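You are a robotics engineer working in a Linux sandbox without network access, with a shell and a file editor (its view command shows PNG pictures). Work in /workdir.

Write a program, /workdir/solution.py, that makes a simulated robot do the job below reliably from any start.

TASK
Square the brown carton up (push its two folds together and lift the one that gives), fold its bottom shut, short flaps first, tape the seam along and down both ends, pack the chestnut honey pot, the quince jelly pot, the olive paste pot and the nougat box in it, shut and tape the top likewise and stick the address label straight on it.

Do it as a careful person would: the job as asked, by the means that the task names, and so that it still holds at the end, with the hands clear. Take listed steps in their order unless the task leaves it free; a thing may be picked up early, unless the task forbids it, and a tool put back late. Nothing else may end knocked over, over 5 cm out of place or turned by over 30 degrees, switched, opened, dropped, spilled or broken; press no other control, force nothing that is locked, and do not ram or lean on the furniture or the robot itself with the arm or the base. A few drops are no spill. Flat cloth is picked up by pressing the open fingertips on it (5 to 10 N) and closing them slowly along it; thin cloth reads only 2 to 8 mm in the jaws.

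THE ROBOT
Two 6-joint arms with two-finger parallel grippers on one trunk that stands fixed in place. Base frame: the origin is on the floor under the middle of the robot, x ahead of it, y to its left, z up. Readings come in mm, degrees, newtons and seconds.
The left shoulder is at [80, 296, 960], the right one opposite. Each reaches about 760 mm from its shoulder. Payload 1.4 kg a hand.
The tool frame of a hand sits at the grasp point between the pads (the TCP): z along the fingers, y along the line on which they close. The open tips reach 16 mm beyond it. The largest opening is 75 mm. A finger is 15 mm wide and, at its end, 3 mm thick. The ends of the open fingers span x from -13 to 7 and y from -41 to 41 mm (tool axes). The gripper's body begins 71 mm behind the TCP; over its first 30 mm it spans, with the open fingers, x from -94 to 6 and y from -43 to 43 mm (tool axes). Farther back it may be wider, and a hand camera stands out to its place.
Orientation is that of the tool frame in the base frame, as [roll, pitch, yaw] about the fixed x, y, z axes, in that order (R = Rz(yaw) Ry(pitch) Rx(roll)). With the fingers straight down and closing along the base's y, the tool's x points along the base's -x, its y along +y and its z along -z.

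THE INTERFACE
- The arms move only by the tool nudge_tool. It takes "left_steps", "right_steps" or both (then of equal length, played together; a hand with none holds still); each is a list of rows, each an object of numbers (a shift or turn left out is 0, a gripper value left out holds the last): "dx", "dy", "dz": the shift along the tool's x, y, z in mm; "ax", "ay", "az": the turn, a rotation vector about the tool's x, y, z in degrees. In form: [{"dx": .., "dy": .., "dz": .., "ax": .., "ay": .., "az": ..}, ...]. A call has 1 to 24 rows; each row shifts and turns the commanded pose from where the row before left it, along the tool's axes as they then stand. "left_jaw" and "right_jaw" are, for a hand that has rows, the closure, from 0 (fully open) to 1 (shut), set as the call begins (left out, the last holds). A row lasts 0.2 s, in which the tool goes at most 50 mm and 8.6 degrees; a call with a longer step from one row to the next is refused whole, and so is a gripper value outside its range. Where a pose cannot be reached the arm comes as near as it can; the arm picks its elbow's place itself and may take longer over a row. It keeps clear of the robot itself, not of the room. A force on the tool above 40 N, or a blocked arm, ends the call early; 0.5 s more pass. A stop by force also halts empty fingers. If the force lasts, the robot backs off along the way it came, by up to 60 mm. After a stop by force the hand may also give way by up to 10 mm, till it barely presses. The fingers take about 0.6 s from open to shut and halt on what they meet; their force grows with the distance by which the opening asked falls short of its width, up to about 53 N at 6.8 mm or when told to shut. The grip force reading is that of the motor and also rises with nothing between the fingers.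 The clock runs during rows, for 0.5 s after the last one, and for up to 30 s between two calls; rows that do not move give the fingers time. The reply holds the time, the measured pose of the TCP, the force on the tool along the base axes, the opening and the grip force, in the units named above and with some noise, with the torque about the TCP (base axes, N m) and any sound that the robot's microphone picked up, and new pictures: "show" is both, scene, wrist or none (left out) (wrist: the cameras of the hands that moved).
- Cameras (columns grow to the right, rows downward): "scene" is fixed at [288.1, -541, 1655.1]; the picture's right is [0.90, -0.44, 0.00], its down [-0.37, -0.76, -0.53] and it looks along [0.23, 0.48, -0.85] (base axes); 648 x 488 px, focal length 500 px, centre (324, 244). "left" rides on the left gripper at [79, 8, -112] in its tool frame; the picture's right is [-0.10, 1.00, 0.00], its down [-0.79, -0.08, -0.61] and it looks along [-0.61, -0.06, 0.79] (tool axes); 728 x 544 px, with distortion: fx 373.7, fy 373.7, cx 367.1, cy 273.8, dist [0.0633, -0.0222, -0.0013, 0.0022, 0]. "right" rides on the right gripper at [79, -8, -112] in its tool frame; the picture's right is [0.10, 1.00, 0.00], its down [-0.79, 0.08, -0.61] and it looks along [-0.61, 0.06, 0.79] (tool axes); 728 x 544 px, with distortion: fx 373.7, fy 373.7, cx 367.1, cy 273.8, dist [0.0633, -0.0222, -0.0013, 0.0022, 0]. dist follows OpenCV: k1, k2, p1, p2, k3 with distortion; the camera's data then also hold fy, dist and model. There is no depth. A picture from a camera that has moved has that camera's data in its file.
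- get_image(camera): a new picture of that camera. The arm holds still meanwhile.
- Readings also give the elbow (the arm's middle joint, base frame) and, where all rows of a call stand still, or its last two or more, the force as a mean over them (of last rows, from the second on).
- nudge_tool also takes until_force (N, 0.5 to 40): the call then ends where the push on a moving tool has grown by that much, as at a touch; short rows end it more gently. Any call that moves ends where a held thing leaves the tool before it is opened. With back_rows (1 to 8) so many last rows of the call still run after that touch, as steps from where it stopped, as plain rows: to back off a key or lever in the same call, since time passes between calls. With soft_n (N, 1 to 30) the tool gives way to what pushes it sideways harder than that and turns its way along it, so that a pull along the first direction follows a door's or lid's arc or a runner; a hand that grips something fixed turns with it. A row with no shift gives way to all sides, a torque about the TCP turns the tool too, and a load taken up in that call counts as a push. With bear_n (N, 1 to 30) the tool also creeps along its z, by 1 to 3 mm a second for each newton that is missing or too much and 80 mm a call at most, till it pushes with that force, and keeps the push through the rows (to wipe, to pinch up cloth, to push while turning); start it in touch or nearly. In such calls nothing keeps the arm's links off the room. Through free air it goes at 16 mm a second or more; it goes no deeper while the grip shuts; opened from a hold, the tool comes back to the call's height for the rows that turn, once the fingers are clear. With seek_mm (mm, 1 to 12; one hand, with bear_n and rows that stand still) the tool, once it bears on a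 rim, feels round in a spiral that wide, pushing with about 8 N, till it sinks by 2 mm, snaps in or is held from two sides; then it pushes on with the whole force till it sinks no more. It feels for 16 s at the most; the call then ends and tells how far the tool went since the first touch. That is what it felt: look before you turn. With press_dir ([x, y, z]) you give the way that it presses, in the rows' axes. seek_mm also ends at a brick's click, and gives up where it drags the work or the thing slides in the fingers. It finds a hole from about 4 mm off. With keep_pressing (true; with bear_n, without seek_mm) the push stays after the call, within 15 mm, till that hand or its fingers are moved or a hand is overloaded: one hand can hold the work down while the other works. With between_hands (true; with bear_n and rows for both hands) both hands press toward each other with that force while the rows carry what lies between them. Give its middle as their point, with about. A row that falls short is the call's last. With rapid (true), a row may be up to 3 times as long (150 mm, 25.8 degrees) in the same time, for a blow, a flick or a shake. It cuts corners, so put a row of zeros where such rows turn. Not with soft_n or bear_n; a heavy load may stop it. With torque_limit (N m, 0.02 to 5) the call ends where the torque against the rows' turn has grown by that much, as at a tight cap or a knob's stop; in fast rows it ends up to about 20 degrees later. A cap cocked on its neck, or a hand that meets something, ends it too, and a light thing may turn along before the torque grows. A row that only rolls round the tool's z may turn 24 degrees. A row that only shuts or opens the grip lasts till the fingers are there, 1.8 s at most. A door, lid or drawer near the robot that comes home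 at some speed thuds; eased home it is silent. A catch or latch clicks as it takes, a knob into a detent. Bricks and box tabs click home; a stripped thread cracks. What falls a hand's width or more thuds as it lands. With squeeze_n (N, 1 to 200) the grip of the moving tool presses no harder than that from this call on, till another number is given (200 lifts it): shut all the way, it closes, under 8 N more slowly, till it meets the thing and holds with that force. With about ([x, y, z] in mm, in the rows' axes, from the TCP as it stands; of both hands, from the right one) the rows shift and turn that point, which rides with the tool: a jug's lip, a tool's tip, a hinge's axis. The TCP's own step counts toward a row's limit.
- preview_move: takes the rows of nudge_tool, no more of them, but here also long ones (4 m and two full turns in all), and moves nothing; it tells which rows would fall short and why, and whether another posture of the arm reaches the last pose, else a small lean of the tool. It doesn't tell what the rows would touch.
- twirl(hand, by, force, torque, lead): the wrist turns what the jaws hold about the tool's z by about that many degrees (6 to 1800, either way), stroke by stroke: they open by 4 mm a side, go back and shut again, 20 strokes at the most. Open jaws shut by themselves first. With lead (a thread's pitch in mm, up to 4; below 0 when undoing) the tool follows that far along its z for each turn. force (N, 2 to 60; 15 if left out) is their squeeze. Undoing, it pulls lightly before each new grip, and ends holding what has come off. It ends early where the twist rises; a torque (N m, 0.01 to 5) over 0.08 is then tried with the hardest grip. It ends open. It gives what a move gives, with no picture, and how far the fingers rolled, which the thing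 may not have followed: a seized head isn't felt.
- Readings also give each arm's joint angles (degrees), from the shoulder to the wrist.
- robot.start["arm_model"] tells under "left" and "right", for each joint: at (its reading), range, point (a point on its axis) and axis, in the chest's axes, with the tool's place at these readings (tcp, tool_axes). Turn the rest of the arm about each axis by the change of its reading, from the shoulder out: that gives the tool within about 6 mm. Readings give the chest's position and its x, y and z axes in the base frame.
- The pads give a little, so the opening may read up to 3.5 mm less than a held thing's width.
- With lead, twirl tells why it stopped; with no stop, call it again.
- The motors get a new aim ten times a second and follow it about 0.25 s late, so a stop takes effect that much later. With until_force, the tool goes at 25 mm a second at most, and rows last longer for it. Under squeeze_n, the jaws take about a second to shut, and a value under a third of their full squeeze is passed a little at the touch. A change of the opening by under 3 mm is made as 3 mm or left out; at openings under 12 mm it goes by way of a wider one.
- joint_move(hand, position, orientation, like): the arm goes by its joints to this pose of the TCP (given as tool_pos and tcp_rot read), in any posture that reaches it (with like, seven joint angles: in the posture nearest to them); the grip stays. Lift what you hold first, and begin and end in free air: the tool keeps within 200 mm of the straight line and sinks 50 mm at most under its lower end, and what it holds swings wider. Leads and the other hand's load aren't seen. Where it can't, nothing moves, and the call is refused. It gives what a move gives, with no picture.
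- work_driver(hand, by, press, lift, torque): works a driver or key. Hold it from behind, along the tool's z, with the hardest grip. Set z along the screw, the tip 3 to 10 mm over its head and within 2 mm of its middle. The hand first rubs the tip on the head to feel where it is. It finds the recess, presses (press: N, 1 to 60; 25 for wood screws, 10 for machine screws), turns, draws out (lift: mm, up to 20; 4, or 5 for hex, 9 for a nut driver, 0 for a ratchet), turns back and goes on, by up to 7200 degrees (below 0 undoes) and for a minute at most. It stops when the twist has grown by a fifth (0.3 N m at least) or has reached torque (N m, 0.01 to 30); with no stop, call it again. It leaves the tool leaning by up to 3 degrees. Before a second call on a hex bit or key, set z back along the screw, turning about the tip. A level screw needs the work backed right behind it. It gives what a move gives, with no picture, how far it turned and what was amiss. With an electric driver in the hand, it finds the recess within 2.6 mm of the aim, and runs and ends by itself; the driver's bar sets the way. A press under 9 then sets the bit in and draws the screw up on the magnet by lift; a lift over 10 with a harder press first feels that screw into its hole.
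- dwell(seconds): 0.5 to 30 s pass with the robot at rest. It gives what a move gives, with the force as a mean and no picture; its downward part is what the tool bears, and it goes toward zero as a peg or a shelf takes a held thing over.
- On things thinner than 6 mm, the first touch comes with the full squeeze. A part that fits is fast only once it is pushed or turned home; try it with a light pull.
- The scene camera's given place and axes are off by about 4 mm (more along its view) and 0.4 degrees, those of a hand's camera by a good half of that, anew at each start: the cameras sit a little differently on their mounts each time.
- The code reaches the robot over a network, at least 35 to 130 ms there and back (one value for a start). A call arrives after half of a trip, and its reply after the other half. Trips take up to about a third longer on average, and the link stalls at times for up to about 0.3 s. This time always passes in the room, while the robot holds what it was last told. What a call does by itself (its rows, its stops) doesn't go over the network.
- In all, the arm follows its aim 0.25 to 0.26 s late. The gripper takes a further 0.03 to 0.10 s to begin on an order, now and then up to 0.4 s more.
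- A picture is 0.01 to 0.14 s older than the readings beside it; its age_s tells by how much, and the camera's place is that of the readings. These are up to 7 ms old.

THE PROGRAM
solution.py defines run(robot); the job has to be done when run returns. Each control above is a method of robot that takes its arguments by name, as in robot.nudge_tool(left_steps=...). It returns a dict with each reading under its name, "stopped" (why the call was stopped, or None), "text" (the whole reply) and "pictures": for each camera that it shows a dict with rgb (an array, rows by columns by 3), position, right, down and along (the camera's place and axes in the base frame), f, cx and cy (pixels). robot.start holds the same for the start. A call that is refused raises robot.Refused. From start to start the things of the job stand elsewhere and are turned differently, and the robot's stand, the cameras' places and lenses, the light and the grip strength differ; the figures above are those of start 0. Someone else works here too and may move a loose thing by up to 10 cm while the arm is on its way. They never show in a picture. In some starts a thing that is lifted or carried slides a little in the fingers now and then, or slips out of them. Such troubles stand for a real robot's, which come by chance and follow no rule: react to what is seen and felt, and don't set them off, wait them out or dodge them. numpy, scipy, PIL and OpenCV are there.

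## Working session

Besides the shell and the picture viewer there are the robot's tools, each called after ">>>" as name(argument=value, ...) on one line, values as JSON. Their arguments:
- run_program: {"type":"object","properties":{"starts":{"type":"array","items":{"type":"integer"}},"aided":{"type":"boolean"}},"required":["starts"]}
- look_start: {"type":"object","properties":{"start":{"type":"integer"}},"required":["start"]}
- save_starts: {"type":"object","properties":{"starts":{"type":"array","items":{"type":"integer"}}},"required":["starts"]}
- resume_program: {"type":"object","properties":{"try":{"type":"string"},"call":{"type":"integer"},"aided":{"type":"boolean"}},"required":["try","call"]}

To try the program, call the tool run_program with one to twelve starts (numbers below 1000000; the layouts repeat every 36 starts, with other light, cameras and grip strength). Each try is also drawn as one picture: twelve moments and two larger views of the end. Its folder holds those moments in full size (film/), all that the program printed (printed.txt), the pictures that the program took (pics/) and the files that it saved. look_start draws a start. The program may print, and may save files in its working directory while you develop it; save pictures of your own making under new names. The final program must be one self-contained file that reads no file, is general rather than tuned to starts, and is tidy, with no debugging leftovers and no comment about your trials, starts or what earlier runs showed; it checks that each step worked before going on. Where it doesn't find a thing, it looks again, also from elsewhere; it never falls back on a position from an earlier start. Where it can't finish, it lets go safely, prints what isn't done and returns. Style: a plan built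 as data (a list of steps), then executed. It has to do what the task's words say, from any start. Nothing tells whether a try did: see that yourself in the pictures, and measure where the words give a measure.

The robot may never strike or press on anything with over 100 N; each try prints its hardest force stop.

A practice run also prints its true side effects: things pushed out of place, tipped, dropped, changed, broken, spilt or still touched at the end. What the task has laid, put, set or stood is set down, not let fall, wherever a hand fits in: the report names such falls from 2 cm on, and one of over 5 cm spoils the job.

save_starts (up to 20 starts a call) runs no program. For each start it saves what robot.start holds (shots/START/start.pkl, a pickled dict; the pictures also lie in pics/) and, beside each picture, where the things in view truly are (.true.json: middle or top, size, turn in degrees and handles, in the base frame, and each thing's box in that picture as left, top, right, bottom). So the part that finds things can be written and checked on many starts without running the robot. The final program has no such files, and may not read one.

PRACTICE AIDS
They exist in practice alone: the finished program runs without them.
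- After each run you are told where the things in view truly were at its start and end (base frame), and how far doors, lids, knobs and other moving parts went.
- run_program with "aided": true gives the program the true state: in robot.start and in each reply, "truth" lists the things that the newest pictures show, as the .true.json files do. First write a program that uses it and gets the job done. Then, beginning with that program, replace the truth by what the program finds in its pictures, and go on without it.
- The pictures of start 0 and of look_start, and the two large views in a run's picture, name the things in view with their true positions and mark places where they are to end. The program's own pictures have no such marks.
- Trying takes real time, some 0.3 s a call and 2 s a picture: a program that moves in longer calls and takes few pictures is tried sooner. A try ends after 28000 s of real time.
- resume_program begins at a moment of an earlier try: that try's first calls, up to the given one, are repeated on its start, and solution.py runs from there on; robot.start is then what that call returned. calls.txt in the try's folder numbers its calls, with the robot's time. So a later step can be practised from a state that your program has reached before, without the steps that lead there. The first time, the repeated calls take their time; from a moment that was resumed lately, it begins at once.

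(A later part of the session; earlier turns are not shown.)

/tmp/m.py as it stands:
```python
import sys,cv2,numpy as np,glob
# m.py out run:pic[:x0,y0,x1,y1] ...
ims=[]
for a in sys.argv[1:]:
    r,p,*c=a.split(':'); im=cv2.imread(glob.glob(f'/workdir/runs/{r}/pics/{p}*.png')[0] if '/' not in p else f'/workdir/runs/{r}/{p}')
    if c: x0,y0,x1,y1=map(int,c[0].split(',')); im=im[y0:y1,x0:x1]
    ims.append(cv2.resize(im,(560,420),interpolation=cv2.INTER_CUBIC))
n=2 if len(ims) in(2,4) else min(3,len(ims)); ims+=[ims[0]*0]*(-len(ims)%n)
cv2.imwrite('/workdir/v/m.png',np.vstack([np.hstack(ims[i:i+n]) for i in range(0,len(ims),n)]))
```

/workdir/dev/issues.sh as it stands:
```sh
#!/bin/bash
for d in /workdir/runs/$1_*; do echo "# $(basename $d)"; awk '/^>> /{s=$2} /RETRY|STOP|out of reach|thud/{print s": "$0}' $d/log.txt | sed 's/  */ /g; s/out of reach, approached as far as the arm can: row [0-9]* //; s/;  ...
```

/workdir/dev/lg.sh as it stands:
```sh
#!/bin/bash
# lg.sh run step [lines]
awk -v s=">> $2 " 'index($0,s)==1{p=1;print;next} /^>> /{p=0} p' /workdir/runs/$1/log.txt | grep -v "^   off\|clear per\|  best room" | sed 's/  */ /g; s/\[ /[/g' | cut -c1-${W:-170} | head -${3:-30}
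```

>>> run_program(starts=[154,127,132,114,112,131], aided=true)

```text
start 154: the program ran to its end; ended at 1196 s after 606 calls; force stops 0; side effects: none; picture: runs/095_start154/film.png
truly, at the start (base frame, mm): brown carton middle [374.0, -22.0, 722.0], turned -91.0 degrees; chestnut honey pot middle [293.0, 144.0, 753.0], turned 111.0 degrees; brown carton inside top [329.0, -22.0, 803.0], turned -91.0 degrees; quince jelly pot middle [207.0, 88.0, 753.0], turned -74.0 degrees; olive paste pot middle [396.0, 371.0, 753.0], turned -18.0 degrees; nougat box middle [235.0, 240.0, 755.0], turned -56.0 degrees; address label middle [481.0, 178.0, 795.0], turned -78.0 degrees; brown carton left bottom flap middle [287.0, 9.0, 728.0], turned to 0.0 degrees (shut 90.0, open 0.0); brown carton front bottom flap middle [283.0, -21.0, 722.0], turned to 0.0 degrees (shut 90.0, open 0.0); brown carton left wall middle [375.0, 8.0, 728.0], turned to 2.0 degrees (shut 90.0, open 0.0); brown carton back bottom flap middle [280.0, -181.0, 731.0], turned to 0.0 degrees (shut 90.0, open 0.0); brown carton back wall middle [371.0, -182.0, 731.0], turned to 178.0 degrees (shut 90.0, open 0.0); brown carton right bottom flap middle [283.0, -211.0, 725.0], turned to -0.0 degrees (shut 90.0, open 0.0); brown carton left top flap middle [462.0, 6.0, 728.0], turned to 0.0 degrees (shut 90.0, open 0.0); brown carton front top flap middle [465.0, -24.0, 722.0], turned to 0.0 degrees (shut 90.0, open 0.0); brown carton right wall middle [370.0, -213.0, 725.0], turned to 2.0 degrees (shut 90.0, open 0.0)
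truly, at the end (base frame, mm): brown carton middle [427.0, -105.0, 722.0], turned 119.0 degrees; chestnut honey pot middle [380.0, 487.0, 753.0], turned 133.0 degrees; quince jelly pot middle [344.0, 222.0, 753.0], turned 169.0 degrees; olive paste pot middle [396.0, 371.0, 753.0], turned -18.0 degrees; nougat box middle [235.0, 240.0, 755.0], turned -56.0 degrees; address label middle [481.0, 180.0, 795.0], turned -78.0 degrees; brown carton back top flap middle [347.0, -149.0, 885.0], turned to 1.2 degrees (shut 90.0, open 0.0); red tape gun middle [345.0, -451.0, 749.0], turned 28.0 degrees; brown carton left top flap middle [405.0, -245.0, 804.0], turned to 0.0 degrees (shut 90.0, open 0.0); brown carton back wall middle [427.0, -105.0, 885.0], turned to 90.0 degrees (shut 90.0, open 0.0); brown carton left wall middle [481.0, -203.0, 804.0], turned to 90.0 degrees (shut 90.0, open 0.0); brown carton front top flap middle [347.0, -149.0, 723.0], turned to 1.1 degrees (shut 90.0, open 0.0); brown carton right top flap middle [296.0, -50.0, 804.0], turned to 0.0 degrees (shut 90.0, open 0.0); label feeder middle [506.0, 186.0, 757.0], turned -78.0 degrees
truly, parts that move: brown carton left bottom flap turns from 90 (shut) to 0 (open) degrees: 0 at the start, -1.7 to 98.5 on the way, 89.8 at the end; brown carton front bottom flap turns from 90 (shut) to 0 (open) degrees: 0 at the start, -1.6 to 90.3 on the way, 90.1 at the end; brown carton left wall turns from 90 (shut) to 0 (open) degrees: 2 at the start, 2 to 132.6 on the way, 90 at the end; brown carton back bottom flap turns from 90 (shut) to 0 (open) degrees: 0 at the start, -65.4 to 90.3 on the way, 90.1 at the end; brown carton back wall turns from 90 (shut) to 0 (open) degrees: 178 at the start, 47.4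 to 178 on the way, 90 at the end; brown carton right bottom flap turns from 90 (shut) to 0 (open) degrees: -0 at the start, -14.2 to 99.6 on the way, 89.8 at the end; brown carton left top flap turns from 90 (shut) to 0 (open) degrees: 0 at the start, 0 to 0 on the way, 0 at the end; brown carton front top flap turns from 90 (shut) to 0 (open) degrees: 0 at the start, -0.5 to 3.8 on the way, 1.1 at the end
11 open its top out: Trouble('the flap is not in the fingers') @attempt 1410s cpu143

start 127: the program ran to its end; ended at 1641 s after 931 calls; force stops 0; side effects: none; picture: runs/095_start127/film.png
truly, at the start (base frame, mm): brown carton middle [398.0, -171.0, 722.0], turned -100.0 degrees; chestnut honey pot middle [221.0, 195.0, 753.0], turned 87.0 degrees; brown carton inside top [354.0, -164.0, 803.0], turned -100.0 degrees; quince jelly pot middle [351.0, 69.0, 753.0], turned 10.0 degrees; olive paste pot middle [232.0, -6.0, 753.0], turned 137.0 degrees; nougat box middle [356.0, 156.0, 755.0], turned -70.0 degrees; address label middle [489.0, 40.0, 795.0], turned -69.0 degrees; brown carton left bottom flap middle [317.0, -127.0, 728.0], turned to 0.0 degrees (shut 90.0, open 0.0); brown carton front bottom flap middle [308.0, -156.0, 722.0], turned to 0.0 degrees (shut 90.0, open 0.0); brown carton left wall middle [403.0, -142.0, 728.0], turned to 2.0 degrees (shut 90.0, open 0.0); brown carton back bottom flap middle [281.0, -314.0, 731.0], turned to 0.0 degrees (shut 90.0, open 0.0); brown carton back wall middle [371.0, -329.0, 731.0], turned to 178.0 degrees (shut 90.0, open 0.0); brown carton right bottom flap middle [280.0, -344.0, 725.0], turned to -0.0 degrees (shut 90.0, open 0.0); brown carton left top flap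 middle [489.0, -156.0, 728.0], turned to 0.0 degrees (shut 90.0, open 0.0); brown carton front top flap middle [488.0, -187.0, 722.0], turned to 0.0 degrees (shut 90.0, open 0.0); brown carton right wall middle [366.0, -359.0, 725.0], turned to 2.0 degrees (shut 90.0, open 0.0)
truly, at the end (base frame, mm): brown carton middle [323.0, -263.0, 772.0], turned 120.0 degrees; address label middle [421.0, -203.0, 825.0], turned -148.0 degrees; brown carton front top flap middle [358.0, -243.0, 823.0], turned to 90.1 degrees (shut 90.0, open 0.0); brown carton left top flap middle [428.0, -282.0, 819.0], turned to 89.9 degrees (shut 90.0, open 0.0); brown carton left wall middle [449.0, -317.0, 772.0], turned to 88.2 degrees (shut 90.0, open 0.0); red tape gun middle [384.0, -527.0, 749.0], turned 15.0 degrees; brown carton back top flap middle [427.0, -197.0, 823.0], turned to 90.2 degrees (shut 90.0, open 0.0); brown carton right top flap middle [358.0, -158.0, 819.0], turned to 89.9 degrees (shut 90.0, open 0.0); brown carton right wall middle [336.0, -123.0, 772.0], turned to 88.2 degrees (shut 90.0, open 0.0); brown carton back wall middle [462.0, -177.0, 772.0], turned to 91.8 degrees (shut 90.0, open 0.0)
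truly, parts that move: brown carton left bottom flap turns from 90 (shut) to 0 (open) degrees: 0 at the start, 0 to 97.6 on the way, 89.7 at the end; brown carton front bottom flap turns from 90 (shut) to 0 (open) degrees: 0 at the start, -1.2 to 90.3 on the way, 90 at the end; brown carton left wall turns from 90 (shut) to 0 (open) degrees: 2 at the start, 2 to 132.6 on the way, 88.2 at the end; brown carton back bottom flap turns from 90 (shut) to 0 (open) degrees: 0 at the start, -62.5 to 90.3 on the way, 90 at the end; brown carton back wall turns from 90 (shut) to 0 (open) degrees: 178 at the start, 47.4 to 178 on the way, 91.8 at the end; brown carton right bottom flap turns from 90 (shut) to 0 (open) degrees: -0 at the start, -19.7 to 98.3 on the way, 89.7 at the end; brown carton left top flap turns from 90 (shut) to 0 (open) degrees: 0 at the start, -27.5 to 98.4 on the way, 89.9 at the end; brown carton front top flap turns from 90 (shut) to 0 (open) degrees: 0 at the start, -0.6 to 90.3 on the way, 90.1 at the end
done 2158s cpu63

start 132: the program ran to its end; ended at 1087 s after 599 calls; force stops 0; side effects: none; picture: runs/095_start132/film.png
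truly, at the start (base frame, mm): brown carton middle [301.0, -122.0, 722.0], turned -98.0 degrees; chestnut honey pot middle [230.0, 46.0, 753.0], turned -109.0 degrees; brown carton inside top [257.0, -116.0, 803.0], turned -98.0 degrees; quince jelly pot middle [258.0, 206.0, 753.0], turned 69.0 degrees; olive paste pot middle [371.0, 58.0, 753.0], turned 168.0 degrees; nougat box middle [344.0, 169.0, 755.0], turned -174.0 degrees; address label middle [483.0, 36.0, 795.0], turned -103.0 degrees; brown carton left bottom flap middle [219.0, -80.0, 728.0], turned to 0.0 degrees (shut 90.0, open 0.0); brown carton left wall middle [305.0, -92.0, 728.0], turned to 2.0 degrees (shut 90.0, open 0.0); brown carton front bottom flap middle [211.0, -110.0, 722.0], turned to 0.0 degrees (shut 90.0, open 0.0); brown carton left top flap middle [392.0, -105.0, 728.0], turned to 0.0 degrees (shut 90.0, open 0.0); brown carton front top flap middle [392.0, -135.0, 722.0], turned to 0.0 degrees (shut 90.0, open 0.0); brown carton back bottom flap middle [189.0, -268.0, 731.0], turned to 0.0 degrees (shut 90.0, open 0.0); brown carton back wall middle [279.0, -281.0, 731.0], turned to 178.0 degrees (shut 90.0, open 0.0); brown carton right wall middle [275.0, -311.0, 725.0], turned to 2.0 degrees (shut 90.0, open 0.0); brown carton back top flap middle [369.0, -293.0, 731.0], turned to 0.0 degrees (shut 90.0, open 0.0)
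truly, at the end (base frame, mm): brown carton middle [256.0, -21.0, 772.0], turned 97.0 degrees; chestnut honey pot middle [212.0, 84.0, 753.0], turned -94.0 degrees; olive paste pot middle [434.0, 342.0, 753.0], turned 14.0 degrees; nougat box middle [344.0, 169.0, 755.0], turned -174.0 degrees; address label middle [483.0, 36.0, 795.0], turned -104.0 degrees; brown carton left top flap middle [351.0, -123.0, 860.0], turned to -0.8 degrees (shut 90.0, open 0.0); red tape gun middle [416.0, -578.0, 749.0], turned 22.0 degrees; brown carton left wall middle [351.0, -122.0, 772.0], turned to 89.9 degrees (shut 90.0, open 0.0); brown carton right wall middle [324.0, 100.0, 772.0], turned to 89.9 degrees (shut 90.0, open 0.0); brown carton front top flap middle [257.0, -21.0, 864.0], turned to 0.8 degrees (shut 90.0, open 0.0); small sauce bottle middle [340.0, 729.0, 800.0], turned -90.0 degrees; brown carton back top flap middle [420.0, -2.0, 864.0], turned to -1.4 degrees (shut 90.0, open 0.0); small sauce bottle middle [440.0, 729.0, 800.0], turned -90.0 degrees
truly, parts that move: brown carton left bottom flap turns from 90 (shut) to 0 (open) degrees: 0 at the start, 0 to 97.7 on the way, 89.7 at the end; brown carton left wall turns from 90 (shut) to 0 (open) degrees: 2 at the start, 2 to 129.6 on the way, 89.9 at the end; brown carton front bottom flap turns from 90 (shut) to 0 (open) degrees: 0 at the start, -1.4 to 90.3 on the way, 90 at the end; brown carton left top flap turns from 90 (shut) to 0 (open) degrees: 0 at the start, -1.2 to 0 on the way, -0.8 at the end; brown carton front top flap turns from 90 (shut) to 0 (open) degrees: 0 at the start, -0.2 to 3.9 on the way, 0.8 at the end; brown carton back bottom flap turns from 90 (shut) to 0 (open) degrees: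 0 at the start, -61 to 90.3 on the way, 90 at the end; brown carton back wall turns from 90 (shut) to 0 (open) degrees: 178 at the start, 50.4 to 178 on the way, 90.1 at the end; brown carton right wall turns from 90 (shut) to 0 (open) degrees: 2 at the start, 2 to 129.6 on the way, 89.9 at the end
11 open its top out: Trouble('the right hand has no room at [ 326. -126.  908.]') @attempt 1346s cpu77

start 114: the program ran to its end; ended at 1607 s after 920 calls; force stops 3, the hardest at 45 N; side effects: none; picture: runs/095_start114/film.png
truly, at the start (base frame, mm): brown carton middle [414.0, -72.0, 722.0], turned -83.0 degrees; chestnut honey pot middle [348.0, 302.0, 753.0], turned -97.0 degrees; brown carton inside top [370.0, -78.0, 803.0], turned -83.0 degrees; quince jelly pot middle [247.0, 134.0, 753.0], turned 16.0 degrees; olive paste pot middle [396.0, 142.0, 753.0], turned 68.0 degrees; nougat box middle [561.0, 283.0, 755.0], turned -69.0 degrees; address label middle [515.0, 150.0, 795.0], turned -111.0 degrees; brown carton left bottom flap middle [324.0, -53.0, 728.0], turned to 0.0 degrees (shut 90.0, open 0.0); brown carton front bottom flap middle [323.0, -83.0, 722.0], turned to 0.0 degrees (shut 90.0, open 0.0); brown carton left wall middle [411.0, -42.0, 728.0], turned to 2.0 degrees (shut 90.0, open 0.0); brown carton back bottom flap middle [342.0, -242.0, 731.0], turned to 0.0 degrees (shut 90.0, open 0.0); brown carton left top flap middle [497.0, -32.0, 728.0], turned to 0.0 degrees (shut 90.0, open 0.0); label feeder middle [540.0, 141.0, 757.0], turned -111.0 degrees; brown carton front top flap middle [505.0, -62.0, 722.0], turned to 0.0 degrees (shut 90.0, open 0.0); brown carton back wall middle [433.0,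 -231.0, 731.0], turned to 178.0 degrees (shut 90.0, open 0.0); brown carton right bottom flap middle [349.0, -271.0, 725.0], turned to -0.0 degrees (shut 90.0, open 0.0)
truly, at the end (base frame, mm): brown carton middle [336.0, -155.0, 772.0], turned 119.0 degrees; address label middle [517.0, 151.0, 795.0], turned -109.0 degrees; red tape gun middle [368.0, -396.0, 749.0], turned 33.0 degrees; brown carton front top flap middle [371.0, -136.0, 823.0], turned to 90.2 degrees (shut 90.0, open 0.0); brown carton left top flap middle [439.0, -177.0, 819.0], turned to 90.0 degrees (shut 90.0, open 0.0); brown carton left wall middle [460.0, -211.0, 772.0], turned to 87.8 degrees (shut 90.0, open 0.0); brown carton back top flap middle [441.0, -91.0, 823.0], turned to 90.3 degrees (shut 90.0, open 0.0); brown carton front bottom flap middle [371.0, -136.0, 722.0], turned to 90.0 degrees (shut 90.0, open 0.0); label feeder middle [542.0, 142.0, 757.0], turned -109.0 degrees
truly, parts that move: brown carton left bottom flap turns from 90 (shut) to 0 (open) degrees: 0 at the start, -0.9 to 99.9 on the way, 89.7 at the end; brown carton front bottom flap turns from 90 (shut) to 0 (open) degrees: 0 at the start, -2.1 to 90.3 on the way, 90 at the end; brown carton left wall turns from 90 (shut) to 0 (open) degrees: 2 at the start, 2 to 132.9 on the way, 87.8 at the end; brown carton back bottom flap turns from 90 (shut) to 0 (open) degrees: 0 at the start, -48.5 to 90.3 on the way, 90 at the end; brown carton left top flap turns from 90 (shut) to 0 (open) degrees: 0 at the start, -28.4 to 98.8 on the way, 90 at the end; brown carton front top flap turns from 90 (shut) to 0 (open) degrees: 0 at the start, -0.5 to 90.3 on the way, 90.2 at the end; brown carton back wall turns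 from 90 (shut) to 0 (open) degrees: 178 at the start, 47.1 to 178 on the way, 92.2 at the end; brown carton right bottom flap turns from 90 (shut) to 0 (open) degrees: -0 at the start, -9.1 to 100.6 on the way, 89.7 at the end
21 tape its top: Trouble('stopped in row 3 (left hand): the force on the tool passed its limit at 45 N (the readings are from after the stop); the commanded pose is now the measured one') @attempt 2147s cpu63

start 112: the program ran to its end; ended at 1744 s after 973 calls; force stops 0; side effects: none; picture: runs/095_start112/film.png
truly, at the start (base frame, mm): brown carton middle [395.0, -130.0, 722.0], turned -90.0 degrees; chestnut honey pot middle [315.0, 32.0, 753.0], turned -118.0 degrees; brown carton inside top [350.0, -130.0, 803.0], turned -90.0 degrees; quince jelly pot middle [565.0, -26.0, 753.0], turned 92.0 degrees; olive paste pot middle [422.0, 35.0, 753.0], turned -28.0 degrees; nougat box middle [525.0, 195.0, 755.0], turned 96.0 degrees; address label middle [510.0, 90.0, 795.0], turned -90.0 degrees; brown carton left bottom flap middle [308.0, -100.0, 728.0], turned to 0.0 degrees (shut 90.0, open 0.0); brown carton front bottom flap middle [304.0, -130.0, 722.0], turned to 0.0 degrees (shut 90.0, open 0.0); brown carton left wall middle [395.0, -100.0, 728.0], turned to 2.0 degrees (shut 90.0, open 0.0); brown carton back bottom flap middle [304.0, -290.0, 731.0], turned to 0.0 degrees (shut 90.0, open 0.0); brown carton left top flap middle [482.0, -100.0, 728.0], turned to 0.0 degrees (shut 90.0, open 0.0); brown carton back wall middle [395.0, -290.0, 731.0], turned to 178.0 degrees (shut 90.0, open 0.0); brown carton right bottom flap middle [307.0, -320.0, 725.0], turned to -0.0 degrees (shut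 90.0, open 0.0); brown carton front top flap middle [486.0, -130.0, 722.0], turned to 0.0 degrees (shut 90.0, open 0.0); small sauce bottle middle [390.0, 779.0, 800.0], turned -90.0 degrees
truly, at the end (base frame, mm): brown carton middle [335.0, -215.0, 772.0], turned 121.0 degrees; address label middle [429.0, -153.0, 825.0], turned -147.0 degrees; brown carton front top flap middle [370.0, -193.0, 823.0], turned to 90.1 degrees (shut 90.0, open 0.0); brown carton left top flap middle [441.0, -232.0, 819.0], turned to 90.0 degrees (shut 90.0, open 0.0); brown carton left wall middle [462.0, -267.0, 772.0], turned to 89.1 degrees (shut 90.0, open 0.0); red tape gun middle [417.0, -515.0, 749.0], turned 10.0 degrees; brown carton back top flap middle [439.0, -149.0, 823.0], turned to 90.3 degrees (shut 90.0, open 0.0); brown carton right top flap middle [368.0, -110.0, 819.0], turned to 90.0 degrees (shut 90.0, open 0.0); brown carton front bottom flap middle [370.0, -193.0, 722.0], turned to 90.0 degrees (shut 90.0, open 0.0); brown carton right wall middle [346.0, -75.0, 772.0], turned to 89.1 degrees (shut 90.0, open 0.0); brown carton back wall middle [474.0, -128.0, 772.0], turned to 90.9 degrees (shut 90.0, open 0.0)
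truly, parts that move: brown carton left bottom flap turns from 90 (shut) to 0 (open) degrees: 0 at the start, -0.1 to 98.2 on the way, 89.7 at the end; brown carton front bottom flap turns from 90 (shut) to 0 (open) degrees: 0 at the start, -2.2 to 90.3 on the way, 90 at the end; brown carton left wall turns from 90 (shut) to 0 (open) degrees: 2 at the start, 2 to 131.5 on the way, 89.1 at the end; brown carton back bottom flap turns from 90 (shut) to 0 (open) degrees: 0 at the start, -66.2 to 90.3 on the way, 90 at the end; brown carton left top flap turns from 90 (shut) to 0 (open) degrees: 0 at the start, -27.9 to 97.2 on the way, 90 at the end; brown carton back wall turns from 90 (shut) to 0 (open) degrees: 178 at the start, 48.5 to 178 on the way, 90.9 at the end; brown carton right bottom flap turns from 90 (shut) to 0 (open) degrees: -0 at the start, -17.8 to 98.5 on the way, 89.7 at the end; brown carton front top flap turns from 90 (shut) to 0 (open) degrees: 0 at the start, -1.3 to 90.3 on the way, 90.1 at the end
done 2300s cpu73

start 131: the program ran to its end; ended at 766 s after 444 calls; force stops 0; side effects: none; picture: runs/095_start131/film.png
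truly, at the start (base frame, mm): brown carton middle [446.0, -173.0, 722.0], turned -62.0 degrees; chestnut honey pot middle [329.0, 132.0, 753.0], turned 65.0 degrees; brown carton inside top [407.0, -194.0, 803.0], turned -62.0 degrees; quince jelly pot middle [316.0, 38.0, 753.0], turned 158.0 degrees; olive paste pot middle [471.0, 12.0, 753.0], turned -149.0 degrees; nougat box middle [505.0, 132.0, 755.0], turned 180.0 degrees; address label middle [616.0, -12.0, 795.0], turned -120.0 degrees; brown carton left bottom flap middle [355.0, -187.0, 728.0], turned to 0.0 degrees (shut 90.0, open 0.0); brown carton front bottom flap middle [365.0, -216.0, 722.0], turned to 0.0 degrees (shut 90.0, open 0.0); brown carton left wall middle [432.0, -147.0, 728.0], turned to 2.0 degrees (shut 90.0, open 0.0); brown carton left top flap middle [509.0, -106.0, 728.0], turned to 0.0 degrees (shut 90.0, open 0.0); brown carton back bottom flap middle [440.0, -357.0, 731.0], turned to 0.0 degrees (shut 90.0, open 0.0); brown carton front top flap middle [527.0, -131.0, 722.0], turned to 0.0 degrees (shut 90.0, open 0.0); brown carton back wall middle [521.0, -315.0, 731.0], turned to 178.0 degrees (shut 90.0, open 0.0); brown carton right bottom flap middle [457.0, -382.0, 725.0], turned to -0.0 degrees (shut 90.0, open 0.0); label feeder middle [639.0, -25.0, 757.0], turned -120.0 degrees
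truly, at the end (base frame, mm): chestnut honey pot middle [329.0, 132.0, 753.0], turned 65.0 degrees; quince jelly pot middle [422.0, 295.0, 753.0], turned -15.0 degrees; olive paste pot middle [399.0, 204.0, 753.0], turned -129.0 degrees; nougat box middle [505.0, 132.0, 755.0], turned 180.0 degrees; address label middle [616.0, -12.0, 795.0], turned -120.0 degrees; brown carton left wall middle [396.0, -162.0, 851.0], turned to 89.8 degrees (shut 90.0, open 0.0); brown carton left bottom flap middle [397.0, -121.0, 900.0], turned to 87.4 degrees (shut 90.0, open 0.0); brown carton left top flap middle [396.0, -162.0, 764.0], turned to -0.8 degrees (shut 90.0, open 0.0); brown carton back wall middle [316.0, -48.0, 851.0], turned to 90.2 degrees (shut 90.0, open 0.0); red tape gun middle [480.0, -576.0, 749.0], turned 29.0 degrees; brown carton front bottom flap middle [448.0, -51.0, 927.0], turned to 52.0 degrees (shut 90.0, open 0.0); brown carton back top flap middle [317.0, -48.0, 760.0], turned to 0.1 degrees (shut 90.0, open 0.0)
truly, parts that move: brown carton left bottom flap turns from 90 (shut) to 0 (open) degrees: 0 at the start, -0.5 to 102 on the way, 87.4 at the end; brown carton front bottom flap turns from 90 (shut) to 0 (open) degrees: 0 at the start, -2.9 to 90.3 on the way, 52 at the end; brown carton left wall turns from 90 (shut) to 0 (open) degrees: 2 at the start, 2 to 131.7 on the way, 89.8 at the end; brown carton left top flap turns from 90 (shut) to 0 (open) degrees: 0 at the start, -7.1 to 0 on the way, -0.8 at the end; brown carton back bottom flap turns from 90 (shut) to 0 (open) degrees: 0 at the start, -44.1 to 90.3 on the way, 52.3 at the end; brown carton front top flap turns from 90 (shut) to 0 (open) degrees: 0 at the start,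 -0.5 to 7.9 on the way, 1.2 at the end; brown carton back wall turns from 90 (shut) to 0 (open) degrees: 178 at the start, 48.3 to 178 on the way, 90.2 at the end; brown carton right bottom flap turns from 90 (shut) to 0 (open) degrees: -0 at the start, -6.7 to 102.3 on the way, 87.4 at the end
9 tape its bottom: Trouble('the right hand does not reach [ 414.  252. 1013.]') @attempt 913s cpu32
```

```bash
cd /workdir; dev/issues.sh 095 2>&1 | cut -c1-210 | head -50; W=200 dev/lg.sh 095_start154 10 30| grep -v WHY | head -24;  W=200 dev/lg.sh 095_start154 11 60 | grep " fit \|RETRY"
```

```text
# 095_start112
# 095_start114
21: RETRY the tape does not run along the seam and down both ends
21: STOP#834 stopped in row 3 (left hand): the force on the tool passed its limit at 44 N (the readings are from after the 
21: RETRY stopped in row 3 (left hand): the force on the tool passed its limit at 44 N (the readings are from after the stop)
21: STOP#869 stopped in row 3 (left hand): the force on the tool passed its limit at 43 N (the readings are from after the 
21: RETRY stopped in row 3 (left hand): the force on the tool passed its limit at 43 N (the readings are from after the stop)
# 095_start127
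# 095_start131
9: RETRY the tape does not take
9: RETRY the right hand does not reach [ 410. 253. 1013.]
9: RETRY the right hand does not reach [ 413. 252. 1013.]
# 095_start132
3: #136 left hand (row 2:  the other arm; short by 7.0 mm and 1.0 degrees)
3: #139 left hand (row 2:  the other arm; short by 11.0 mm and 2.0 degrees)
3: RETRY an arm has fallen short
10: RETRY the carton is not to be seen as it should be
11: RETRY the left hand has no room at [371. 18. 893.]
11: RETRY the left hand has no room at [263. 16. 887.]
11: RETRY the right hand has no room at [ 292. -131. 928.]
11: RETRY the right hand has no room at [ 326. -126. 908.]
# 095_start154
3: RETRY the carton has stayed flat
11: RETRY the flap is not in the fingers
11: RETRY the flap is not in the fingers
11: RETRY the left hand has no room at [316. -54. 922.]
>> 10 turn it upright 1075s
right [21. 21.7 47.7] [407. -288.5 854.9] [44.5 80.8 -38.7] [8. 58. -81.1]
left [15.3 14.6 16.5] [279. -69.7 860.1] [55. -35.4 -75.6] [-32. -89.8 -30.2]
 #512 v2 fit [355.1 -145.1 -149.1] o91 B[90 90 90 90] T[-1 -2 3 6] q0.92/88
 [end] #513 bB90 fB90 lB90 rB90 C[404,-122,722] y121 t0 lw90 bT0 fT1 lT0 rT0
== 10 call 513 t921.8
RETRY the flap is not in the fingers
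 #541 v7 fit [371. -133.5 -148.4] o90 B[90 90 90 90] T[-2 13 1 6] q0.73/304
RETRY the flap is not in the fingers
 #569 v7 fit [370.7 -133. -150.6] o89 B[90 90 90 90] T[-1 12 1 9] q0.73/288
RETRY the left hand has no room at [316. -54. 922.]
 #588 v7 fit [371.5 -132.7 -150.5] o90 B[90 90 90 90] T[0 6 -1 7] q0.74/285
RETRY the flap is not in the fingers
```

```bash
cd /workdir && W=200 dev/lg.sh 095_start132 10 40| grep -v WHY | head -24; cat /tmp/fc.py; sed -n 120,200p src/d_carton.py; ls runs/095_start132/pics runs/095_start154/pics | grep png | awk -F_ '$1>470' | tr '\n' ' '
```

```text
>> 10 turn it upright 1071s
right [17.6 18.8 44.8] [415.1 -321.1 855.5] [40.8 80.6 -42.9] [2.9 52.1 -85.3]
left [24.3 15.3 13.3] [275.2 -106. 858.8] [57.4 -48.1 -66.2] [-14.4 -94.4 -29.8]
 #508 v2 fit [396.5 -156.4 -147.5] o90 B[90 90 90 90] T[1 -2 1 2] q0.92/71
right [18.4 20.9 32.7] [431.1 -284.6 814.1] [48.2 78. -39.9] [-18. 36. -91.6]
left [27.5 9.4 26.9] [298.6 -63.3 815.3] [70.9 -50.7 -49. ] [4.7 -92.2 -38.4]
 #527 v2 fit [379.6 -85.6 -148.6] o90 B[90 90 90 90] T[0 -1 1 2] q0.95/72
right [16.3 20.8 29.5] [411.9 -214.2 814.1] [49.3 77.3 -40. ] [-19.8 35.2 -91.5]
left [14.6 10.4 30.5] [284.5 10.2 815.8] [61.8 -58.2 -52.8] [5.1 -93.1 -36.1]
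 #552 v5 fit [360.2 -95.3 -148.3] o90 B[90 90 90 90] T[0 -1 1 2] q0.37/91
RETRY the carton is not to be seen as it should be
 #560 v3 fit [335.8 -11.9 -173.3] o90 B[90 90 90 90] T[1 -1 -1 49] q0.96/130
 [end] #563 lB90 rB90 C[256,-21,772] y97 t90 !chestnut hon[212,84,753] y-94 t0 lw90 !red tape gun[416,-578,749] y22 t0 bT-1 fT1 lT-1 rT73
== 10 call 563 t1025.7
import os; os.environ['OPENBLAS_NUM_THREADS']='1'
import sys; sys.path.insert(0,'/workdir/dev')
from dv import *
def mk(run,ck,fc):
    job,n,tr=pickle.load(open(f'/workdir/runs/{run}/ck_{ck}.pkl','rb'))
    o=load_views(f'/workdir/runs/{run}/fc_{fc}.pkl'); job.rig.things=o['things']; job.carton=o['was']
    return job,o
if __name__=='__main__':
    job,o=mk('090_start96',9,636); views=o['views']; was=o['was']
    for nv in (2,3,4):
      for t in (0,-90,90):
        guess=was.changed(tipped=t)
        moves, far = table_moves(guess.frame[:3, 3], 110, 10, range(-20, 21, 5))
        score = match(views[:nv], [('taped card', guess.rim(), 1)], moves) - far / 4000
        q,c,fit=job.measure(views[:nv], guess.moved(moves[score.argmax()]), 1, 3)
        print(nv,t,round(score.max(),2),guess.moved(moves[score.argmax()]).spot,round(q,2),fit.matched,c.spot,c.flaps[1])
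    print(was.spot)
    sheet(job,views,'/workdir/v/m.png',was.parts(),.8,2)
            both = view.sees(inside) & view.sees(outside)
            shown += ((view.sample('taped card', inside) - view.sample('taped card', outside)) * both).sum(1)
            seen += both.sum(1)
        score = shown / seen - (far + 2 * abs(angle)) / 2500
        if score.max() > best[0]:
            best = score.max(), turned.moved(shifts[score.argmax()])
    return best[1]


def swing_flaps(carton, end, walls, fit):
    """The carton with these flaps swung to where it covers the most card and the least else in a fit's pictures."""
    gains = [(view.like('taped card') - view.like('table') - view.like('white')) * (hidden['taped card'] == 0)
             * (norm(view.frame[:3, 3] - carton.frame[:3, 3]) / view.focal[0]) ** 2 for view, hidden in zip(fit.views, fit.hidden)]
    frames = [fit.frame(index) for index in range(len(gains))]
    for wall in walls:
        index, was = 4 + 4 * end + wall, carton.flaps[end, wall]
        angles = np.r_[was, np.arange(-42, 90, 6)]
        score, parts = -25 * np.abs(angles - was), carton.parts()
        flaps = [carton.folded(end, {wall: angle}).parts()[index] for angle in angles]
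        for view, frame, gain in zip(fit.views, frames, gains):
            open_gain = gain * (view.outline(parts[:index] + parts[index + 1:], frame) == 0)
            score += [open_gain[view.outline([flap], frame) > 0].sum() for flap in flaps]
        carton = carton.folded(end, {wall: angles[score.argmax()]})
    return carton


def table_map(views, colour, z, cell=6.0):
    """A plan of the table: above 0 where the colour shows at height z, below 0 where bare table does."""
    xs, ys = np.arange(100, 900, cell), np.arange(-800, 550, cell)
    grid = np.stack([*np.meshgrid(xs, ys, indexing='ij'), np.full((len(xs), len(ys)), z)], -1)
    score = sum(view.sample(colour, grid) - view.sample('table', grid) for view in views)
    return grid, (score / np.maximum(sum(view.sees(grid).astype(int) for view in views), 1)).astype(np.float32)


def best_rectangle(grid, score, size, rim, yaws):
    """x, y, yaw and score of the rectangle that is fullest inside and emptiest around."""
    cell = grid[1, 0, 0] - grid[0, 0, 0]
    steps = np.arange(-(count := int((norm(size) / 2 + rim) / cell) + 1), count + 1) * cell
    offsets, best = np.stack(np.meshgrid(steps, steps, indexing='ij'), -1), (0, 0, 0, -np.inf)
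    for yaw in yaws:
        out = (np.abs(offsets @ spin(2, yaw)[:2, :2]) - np.asarray(size) / 2).max(-1)
        inside, around = out < 0, (out > 0) & (out < rim)
        fits = cv2.filter2D(score, -1, (inside / inside.sum() - 0.6 * around / around.sum()).astype(np.float32),
                            borderType=cv2.BORDER_CONSTANT)
        where = np.unravel_index(fits.argmax(), fits.shape)
        if fits[where] > best[3]:
            best = (*grid[where][:2], yaw, fits[where])
    return best


def flat_shape(values):
    return {'card': Carton(values).parts()}


def spot_flat_carton(views):
    """A first guess at where the flat carton lies; None if it does not show."""
    x, y, yaw, score = best_rectangle(*table_map(views, 'card', TABLE + 9), (262, 380), 30, range(-90, 90, 3))
    return vec(x - 80 * sin(yaw), y + 80 * cos(yaw), yaw) if score > 0.5 else None


def half_turned(spot):
    return np.r_[place(flat_pose(*spot), [0, -WIDTH, 0])[:2], wrap(spot[2] + 180)]


def right_way_round(spot, views):
    """The flat carton's outline is the same both ways round; the slots between its flaps are not."""
    frame, darkness = flat_pose(*spot, TABLE + 11), []
    for slot in (-50, -110):
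        points = place(frame, [[[s * x, slot + y, 0] for s in (-1, 1) for x in range(62, 124, 6)]
                               for y in range(-16, 17, 2)])
        depth = 0.0
        for view in views:
            seen = view.sees(points).all(0)
            if seen.sum() > 3:
                level = view.at(view.colours[..., 2], view.project(points))[:, seen].mean(1)
                depth += (np.median(level) - level.min()) * seen.sum()
        darkness.append(depth)
    return spot if darkness[0] >= darkness[1] else half_turned(spot)
520_scene.png 522_right.png 524_left.png 527_right.png 529_scene.png 546_scene.png 548_right.png 565_scene.png 567_right.png 584_scene.png 586_right.png 588_right.png 590_right.png 592_right.png 596_scene.png 598_left.png 600_right.png 603_scene.png 607_scene.png 609_left.png 611_right.png 617_scene.png 619_left.png 621_right.png 627_scene.png 629_left.png 631_right.png 637_scene.png 638_left.png 639_right.png 520_scene.png 522_right.png 524_right.png 526_left.png 529_right.png 531_scene.png 548_scene.png 550_right.png 551_scene.png 567_scene.png 569_left.png 571_right.png 573_left.png 575_right.png 577_left.png 579_right.png 596_scene.png 598_left.png 600_right.png 602_left.png 604_right.png 606_left.png 608_right.png 615_scene.png 617_left.png 619_right.png 621_left.png 623_right.png 626_left.png 628_right.png 645_scene.png 646_left.png 647_right.png 
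```

```bash
cd /workdir && cat src/b_vision.py
```

```text
# ---------------------------------------------------------------- pictures

TABLE_TINT = vec(-0.23, -0.25)


def ramp(values, zero, one):
    return np.clip((values - zero) / (one - zero), 0, 1)


def log_colours(rgb):
    """Per pixel: log(red / green), log(blue / green), log(green)."""
    level = np.log(cv2.GaussianBlur(rgb.astype(np.float32), (0, 0), 0.8) + 4)
    return np.dstack([level[..., 0] - level[..., 1], level[..., 2] - level[..., 1], level[..., 1]])


def colour_cast(rgb):
    """A camera's colour cast and brightness, taken from the green table."""
    colours = log_colours(rgb)
    green = (colours[..., 0] < -0.05) & (colours[..., 1] < -0.1) & (colours[..., 2] > 3.8)
    if green.mean() < 0.01:
        return vec(0, 0, 4.8)
    return np.median(colours[green], 0) - np.r_[TABLE_TINT, 0]


COLOURS = {
    'table': lambda r, b, v: ramp(r, -0.04, -0.14) * ramp(b, 0, -0.1) * ramp(b, -0.85, -0.5) * ramp(v, -1.3, -0.9),
    'card': lambda r, b, v: (np.minimum(ramp(r, -0.2, 0.17), ramp(b, -0.1, -0.32)) * ramp(r, 0.5, 0.36)
                             * ramp(b, -0.85, -0.62) * ramp(v, -2.0, -1.3)),
    'red': lambda r, b, v: ramp(r, 0.1, 0.8) * ramp(b, -0.9, -0.55),
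    'tape': lambda r, b, v: ramp(b, -0.45, -0.95) * ramp(r, 0.0, 0.25),
    'yellow': lambda r, b, v: ramp(r, -0.1, 0.02) * ramp(r, 0.32, 0.22) * ramp(b, -0.4, -0.52) * ramp(b, -1.0, -0.8),
    'olive': lambda r, b, v: ramp(b, -0.45, -0.75) * ramp(r, 0.1, -0.05),
    'other': lambda r, b, v: np.maximum.reduce([ramp(r, -0.18, 0), ramp(b, -0.4, -0.8), ramp(b, -0.15, 0.2)]),
    'white': lambda r, b, v: ramp(np.hypot(r, b), 0.3, 0.1) * ramp(v, -0.1, 0.4),
    'blue': lambda r, b, v: ramp(b - r, 0.15, 0.6),
    'dark': lambda r, b, v: ramp(np.hypot(r + 0.06, b - 0.05), 0.26, 0.14) * ramp(v, 0.25, -0.1),
    'taped card': lambda *tint: np.minimum(COLOURS['card'](*tint) + COLOURS['tape'](*tint), 1),
}


def camera_frame(picture):
    axes_given = np.array([picture['right'], picture['down'], picture['along']], float).T
    return pose(picture['position'], Rotation.from_matrix(axes_given).as_matrix())


def own_hand_parts(width):
    """Convex parts of the gripper in the tool frame."""
    fingers = [[(x, s * (width / 2 + y), z) for x, y, z in
                [(-13, 0, 14), (7, 0, 14), (-13, 4, 14), (7, 4, 14), (5, 0, -68), (5, 28, -68), (5, 28, -55),
                 (-92, 0, -68), (-92, 28, -68), (-92, 0, -55), (-92, 28, -55)]] for s in (-1, 1)]
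    return [np.array(finger, float) for finger in fingers] + [block((-94, 8), (-46, 46), (-112, -61)).corners()]


class View:
    """A picture free of distortion, with the camera's frame and the pixels that tell nothing."""

    def __init__(self, camera, picture, cast):
        self.camera, self.read = camera, camera_frame(picture)
        self.frame, self.q = self.read, None
        self.focal, self.centre = vec(picture['f'], picture.get('fy', picture['f'])), vec(picture['cx'], picture['cy'])
        self.rgb = np.ascontiguousarray(picture['rgb'])
        self.hidden = np.zeros(self.rgb.shape[:2], np.uint8)
        if 'dist' in picture:
            lens = np.array([[self.focal[0], 0, self.centre[0]], [0, self.focal[1], self.centre[1]], [0, 0, 1]])
            self.rgb = cv2.undistort(self.rgb, lens, np.array(picture['dist'], float))
            inside = cv2.undistort(255 - self.hidden, lens, np.array(picture['dist'], float))
            self.hidden = cv2.dilate((inside < 250).astype(np.uint8), np.ones((5, 5)))
        self.colours = log_colours(self.rgb) - cast.astype(np.float32)
        self.likeness = {}

    def like(self, colour):
        if colour not in self.likeness:
            self.likeness[colour] = COLOURS[colour](*np.moveaxis(self.colours, 2, 0)).astype(np.float32)
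        return self.likeness[colour]

    def local(self, points, frame=None):
        frame = self.frame if frame is None else frame
        return (np.asarray(points, float) - frame[:3, 3]) @ frame[:3, :3]

    def project(self, points, frame=None):
        local = self.local(points, frame)
        return local[..., :2] / np.maximum(local[..., 2:], 8) * self.focal + self.centre

    def outline(self, parts, frame=None, grow=0):
        mask = np.zeros_like(self.hidden)
        for part in parts:
            if self.local(part, frame)[:, 2].max() > 8:
                hull = cv2.convexHull(np.clip(self.project(part, frame) * 8, -2e5, 2e5).astype(np.int32))
                cv2.fillConvexPoly(mask, hull, 1, shift=3)
        return cv2.dilate(mask, np.ones((2 * grow + 1,) * 2)) if grow else mask

    def hide_balls(self, middles, radii):
        for pixel, depth, radius in zip(self.project(middles), self.local(middles)[:, 2], radii):
            if depth > radius + 20 and np.abs(pixel).max() < 3000:
                cv2.circle(self.hidden, tuple(int(p) for p in pixel), int((radius + 5) * self.focal[0] / depth), 1, -1)

    def at(self, image, pixels, outside=0.0, order=1):
        return map_coordinates(image, [pixels[..., 1], pixels[..., 0]], order=order, cval=outside)

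    def sees(self, points):
        return (self.at(self.hidden, self.project(points), 1, 0) == 0) & (self.local(points)[..., 2] > 20)

    def sample(self, colour, points):
        """How much of the colour shows at these points; 0 where they can't be seen."""
        return self.at(self.like(colour), self.project(points)) * self.sees(points)


def rim_samples(view, frame, parts, hidden, gap):
    """Points along the outline of convex parts: (corner, corner, share), their pixels and outward normals."""
    corners, pairs, first = view.project(np.vstack(parts), frame), [], 0
    ahead = view.local(np.vstack(parts), frame)[:, 2] > 15
    for part in parts:
        hull = first + cv2.convexHull(corners[first:first + len(part)].astype(np.float32), returnPoints=False).ravel()
        if ahead[hull].all() and len(hull) > 2:
            pairs += list(zip(hull, np.roll(hull, -1)))
        first += len(part)
    pairs = np.array(pairs, int).reshape(-1, 2)
    counts = np.clip(norm(corners[pairs[:, 1]] - corners[pairs[:, 0]]) / gap + 0.7, 0, 40).astype(int)
    a, b = np.repeat(pairs, counts, 0).T
    share = np.concatenate([(np.arange(n) + 0.5) / n for n in counts if n] or [[]])[:, None]
    points = np.vstack(parts)
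    pixels = view.project(points[a] * (1 - share) + points[b] * share, frame)
    along = unit(corners[b] - corners[a])
    normals = np.c_[along[:, 1], -along[:, 0]]
    covered = view.outline(parts, frame)
    free = view.at(hidden, pixels, 1, 0) == 0
    for out in (1.6, 5):
        free &= view.at(covered, pixels + out * normals, 1, 0) == 0
    return a[free], b[free], share[free], pixels[free], normals[free]


def find_steps(view, image, hidden, pixels, normals, reach, width=3):
    """Where the image drops most along each normal: distance in pixels, and size of the drop."""
    steps = np.arange(-reach - width, reach + width + 1)
    lines = pixels[:, None] + steps[None, :, None] * normals[:, None]
    values, blind = view.at(image, lines), view.at(hidden, lines, 1, 0)
    count = 2 * reach + 1
    drop = sum(values[:, width - k:][:, :count] - values[:, width + k:][:, :count] for k in range(1, width + 1)) / width
    drop[(blind[:, :count] + blind[:, 2 * width:]) > 0] = 0
    best = np.clip((drop * (1 - 0.3 * (steps[width:-width] / reach) ** 2)).argmax(1), 1, count - 2)
    before, peak, after = (drop[np.arange(len(best)), best + k] for k in (-1, 0, 1))
    return best - reach + np.clip(0.5 * (before - after) / np.minimum(before - 2 * peak + after, -1e-6), -1, 1), peak


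class Fit:
    """Fits the outlines of a model to pictures.

    shape(values) gives {colour: convex parts}; screens, in the same form, are where outlines can't be told.
    Each camera may also lie a little off its frame. With sway, the cameras' frames depend on further
    unknowns: sway(view, extra) gives the frame.
    """

    def __init__(self, shape, guess, spread, views, reach=24, screens=(), sway=None, extra_spread=(), gap=12):
        self.shape, self.views, self.gap = shape, views, gap
        self.sway = sway or (lambda view, extra: view.frame)
        self.own, self.shared = len(guess), len(guess) + len(extra_spread)
        slack = [vec(.8, .8, .8, .12, .12, .12) if sway else vec(2.5, 2.5, 2.5, .5, .5, .5) for _ in views]
        self.prior = np.r_[guess, np.zeros(len(extra_spread) + 6 * len(views))]
        self.spread = np.concatenate([spread, extra_spread] + slack)
        self.all = self.prior.copy()
        self.hidden = [{colour: view.hidden | view.outline(parts, grow=2) for colour, parts in dict(screens).items()}
                       for view in views]
        for radius in [r for r in (48, 36, 24, 24, 16, 16, 10, 10, 6, 4, 4) if r <= reach]:
            self.improve(radius)
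        self.values, self.extra = self.all[:self.own], self.all[self.own:self.shared]

    def frame(self, index, values=None):
        values = self.all if values is None else values
        return nudged(self.sway(self.views[index], values[self.own:self.shared]), values[self.shared + 6 * index:][:6])

    def improve(self, radius):
        tiny, unit_steps = 1e-3, np.eye(len(self.all))
        shapes = [self.shape(self.all[:self.own] + tiny * step[:self.own]) for step in unit_steps[:self.own]]
        shape, slopes, misses, looked = self.shape(self.all[:self.own]), [], [], 0
        for index, view in enumerate(self.views):
            frame = self.frame(index)
            others = [*range(self.own, self.shared), *range(self.shared + 6 * index, self.shared + 6 * index + 6)]
            frames = [self.frame(index, self.all + tiny * unit_steps[k]) for k in others]
            for colour, parts in shape.items():
                hidden = self.hidden[index].get(colour, view.hidden)
                a, b, share, pixels, normals = rim_samples(view, frame, parts, hidden, self.gap)
                miss, drop = find_steps(view, view.like(colour), hidden, pixels, normals, radius)
                good, looked = drop > 0.3, looked + len(a)

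                def across(model, camera):
                    points = np.vstack(model[colour])
                    moved = view.project(points[a] * (1 - share) + points[b] * share, camera) - pixels
                    return (moved * normals).sum(1)[good] / tiny
                slope = np.zeros((good.sum(), len(self.all)))
                slope[:, :self.own] = np.transpose([across(model, frame) for model in shapes])
                slope[:, others] = np.transpose([across(shape, camera) for camera in frames])
                slopes.append(slope)
                misses.append(miss[good])
        slope, miss, scale = np.vstack(slopes), np.concatenate(misses), max(radius / 4, 0.9)
        change, stiffness = np.zeros(len(self.all)), self.spread ** -2.0
        for soften in (3, 1.5, 1, 1):
            weight = 1 / (1 + ((miss - slope @ change) / (scale * soften)) ** 2) / (2 * scale) ** 2
            system = slope.T @ (slope * weight[:, None]) + np.diag(stiffness)
            change = np.linalg.solve(system, slope.T @ (weight * miss) + stiffness * (self.prior - self.all))
        self.all = self.all + change
        self.matched = int((np.abs(miss - slope @ change) < 2).sum())
        self.quality = self.matched / max(looked, 1)
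        self.system, self.doubt = system, np.sqrt(np.diag(np.linalg.inv(system)))[:self.own]


def table_moves(about, reach, step, turns=(0,)):
    """Ways in which a thing may have been shifted on the table and turned about a point; and how far."""
    steps = np.arange(-int(reach / step), int(reach / step) + 1) * step
    x, y, yaw = np.reshape(np.meshgrid(steps, steps, turns), (3, -1))
    return pose(about + np.c_[x, y, 0 * x], spin(2, yaw)) @ pose(-about), np.hypot(x, y) + 2 * np.abs(yaw)


def match(views, marks, frames):
    """For each frame of a thing, how well its marks (colour, points, weight) show: 1 at best.

    Points may come with normals; they then count only where they face the camera.
    """
    score, turns = np.zeros(len(frames)), np.swapaxes(frames[:, :3, :3], 1, 2)
    for colour, given, weight in marks:
        given = np.asarray(given, float)
        points, shown, seen = given[:, :3] @ turns + frames[:, None, :3, 3], 0.0, 0.0
        for view in views:
            pixels = np.rint(view.project(points)).astype(int)
            column, row = (np.clip(pixels[..., k], 0, size - 1) for k, size in enumerate(view.hidden.shape[::-1]))
            sees = (view.hidden[row, column] == 0) & (column == pixels[..., 0]) & (row == pixels[..., 1])
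            if given.shape[1] > 3:
                sees &= (unit(view.frame[:3, 3] - points) * (given[:, 3:] @ turns)).sum(-1) > 0.3
            shown, seen = shown + (view.like(colour)[row, column] * sees).mean(1), seen + sees.mean(1)
        score += weight * (shown + 0.06) / (seen + 0.15)
    return score
```

```bash
cd /workdir && python /tmp/m.py 095_start154:548_scene 095_start154:550_right 095_start132:565_scene 095_start132:567_right 095_start132:584_scene 095_start132:586_right
```

```text
(no output)
```

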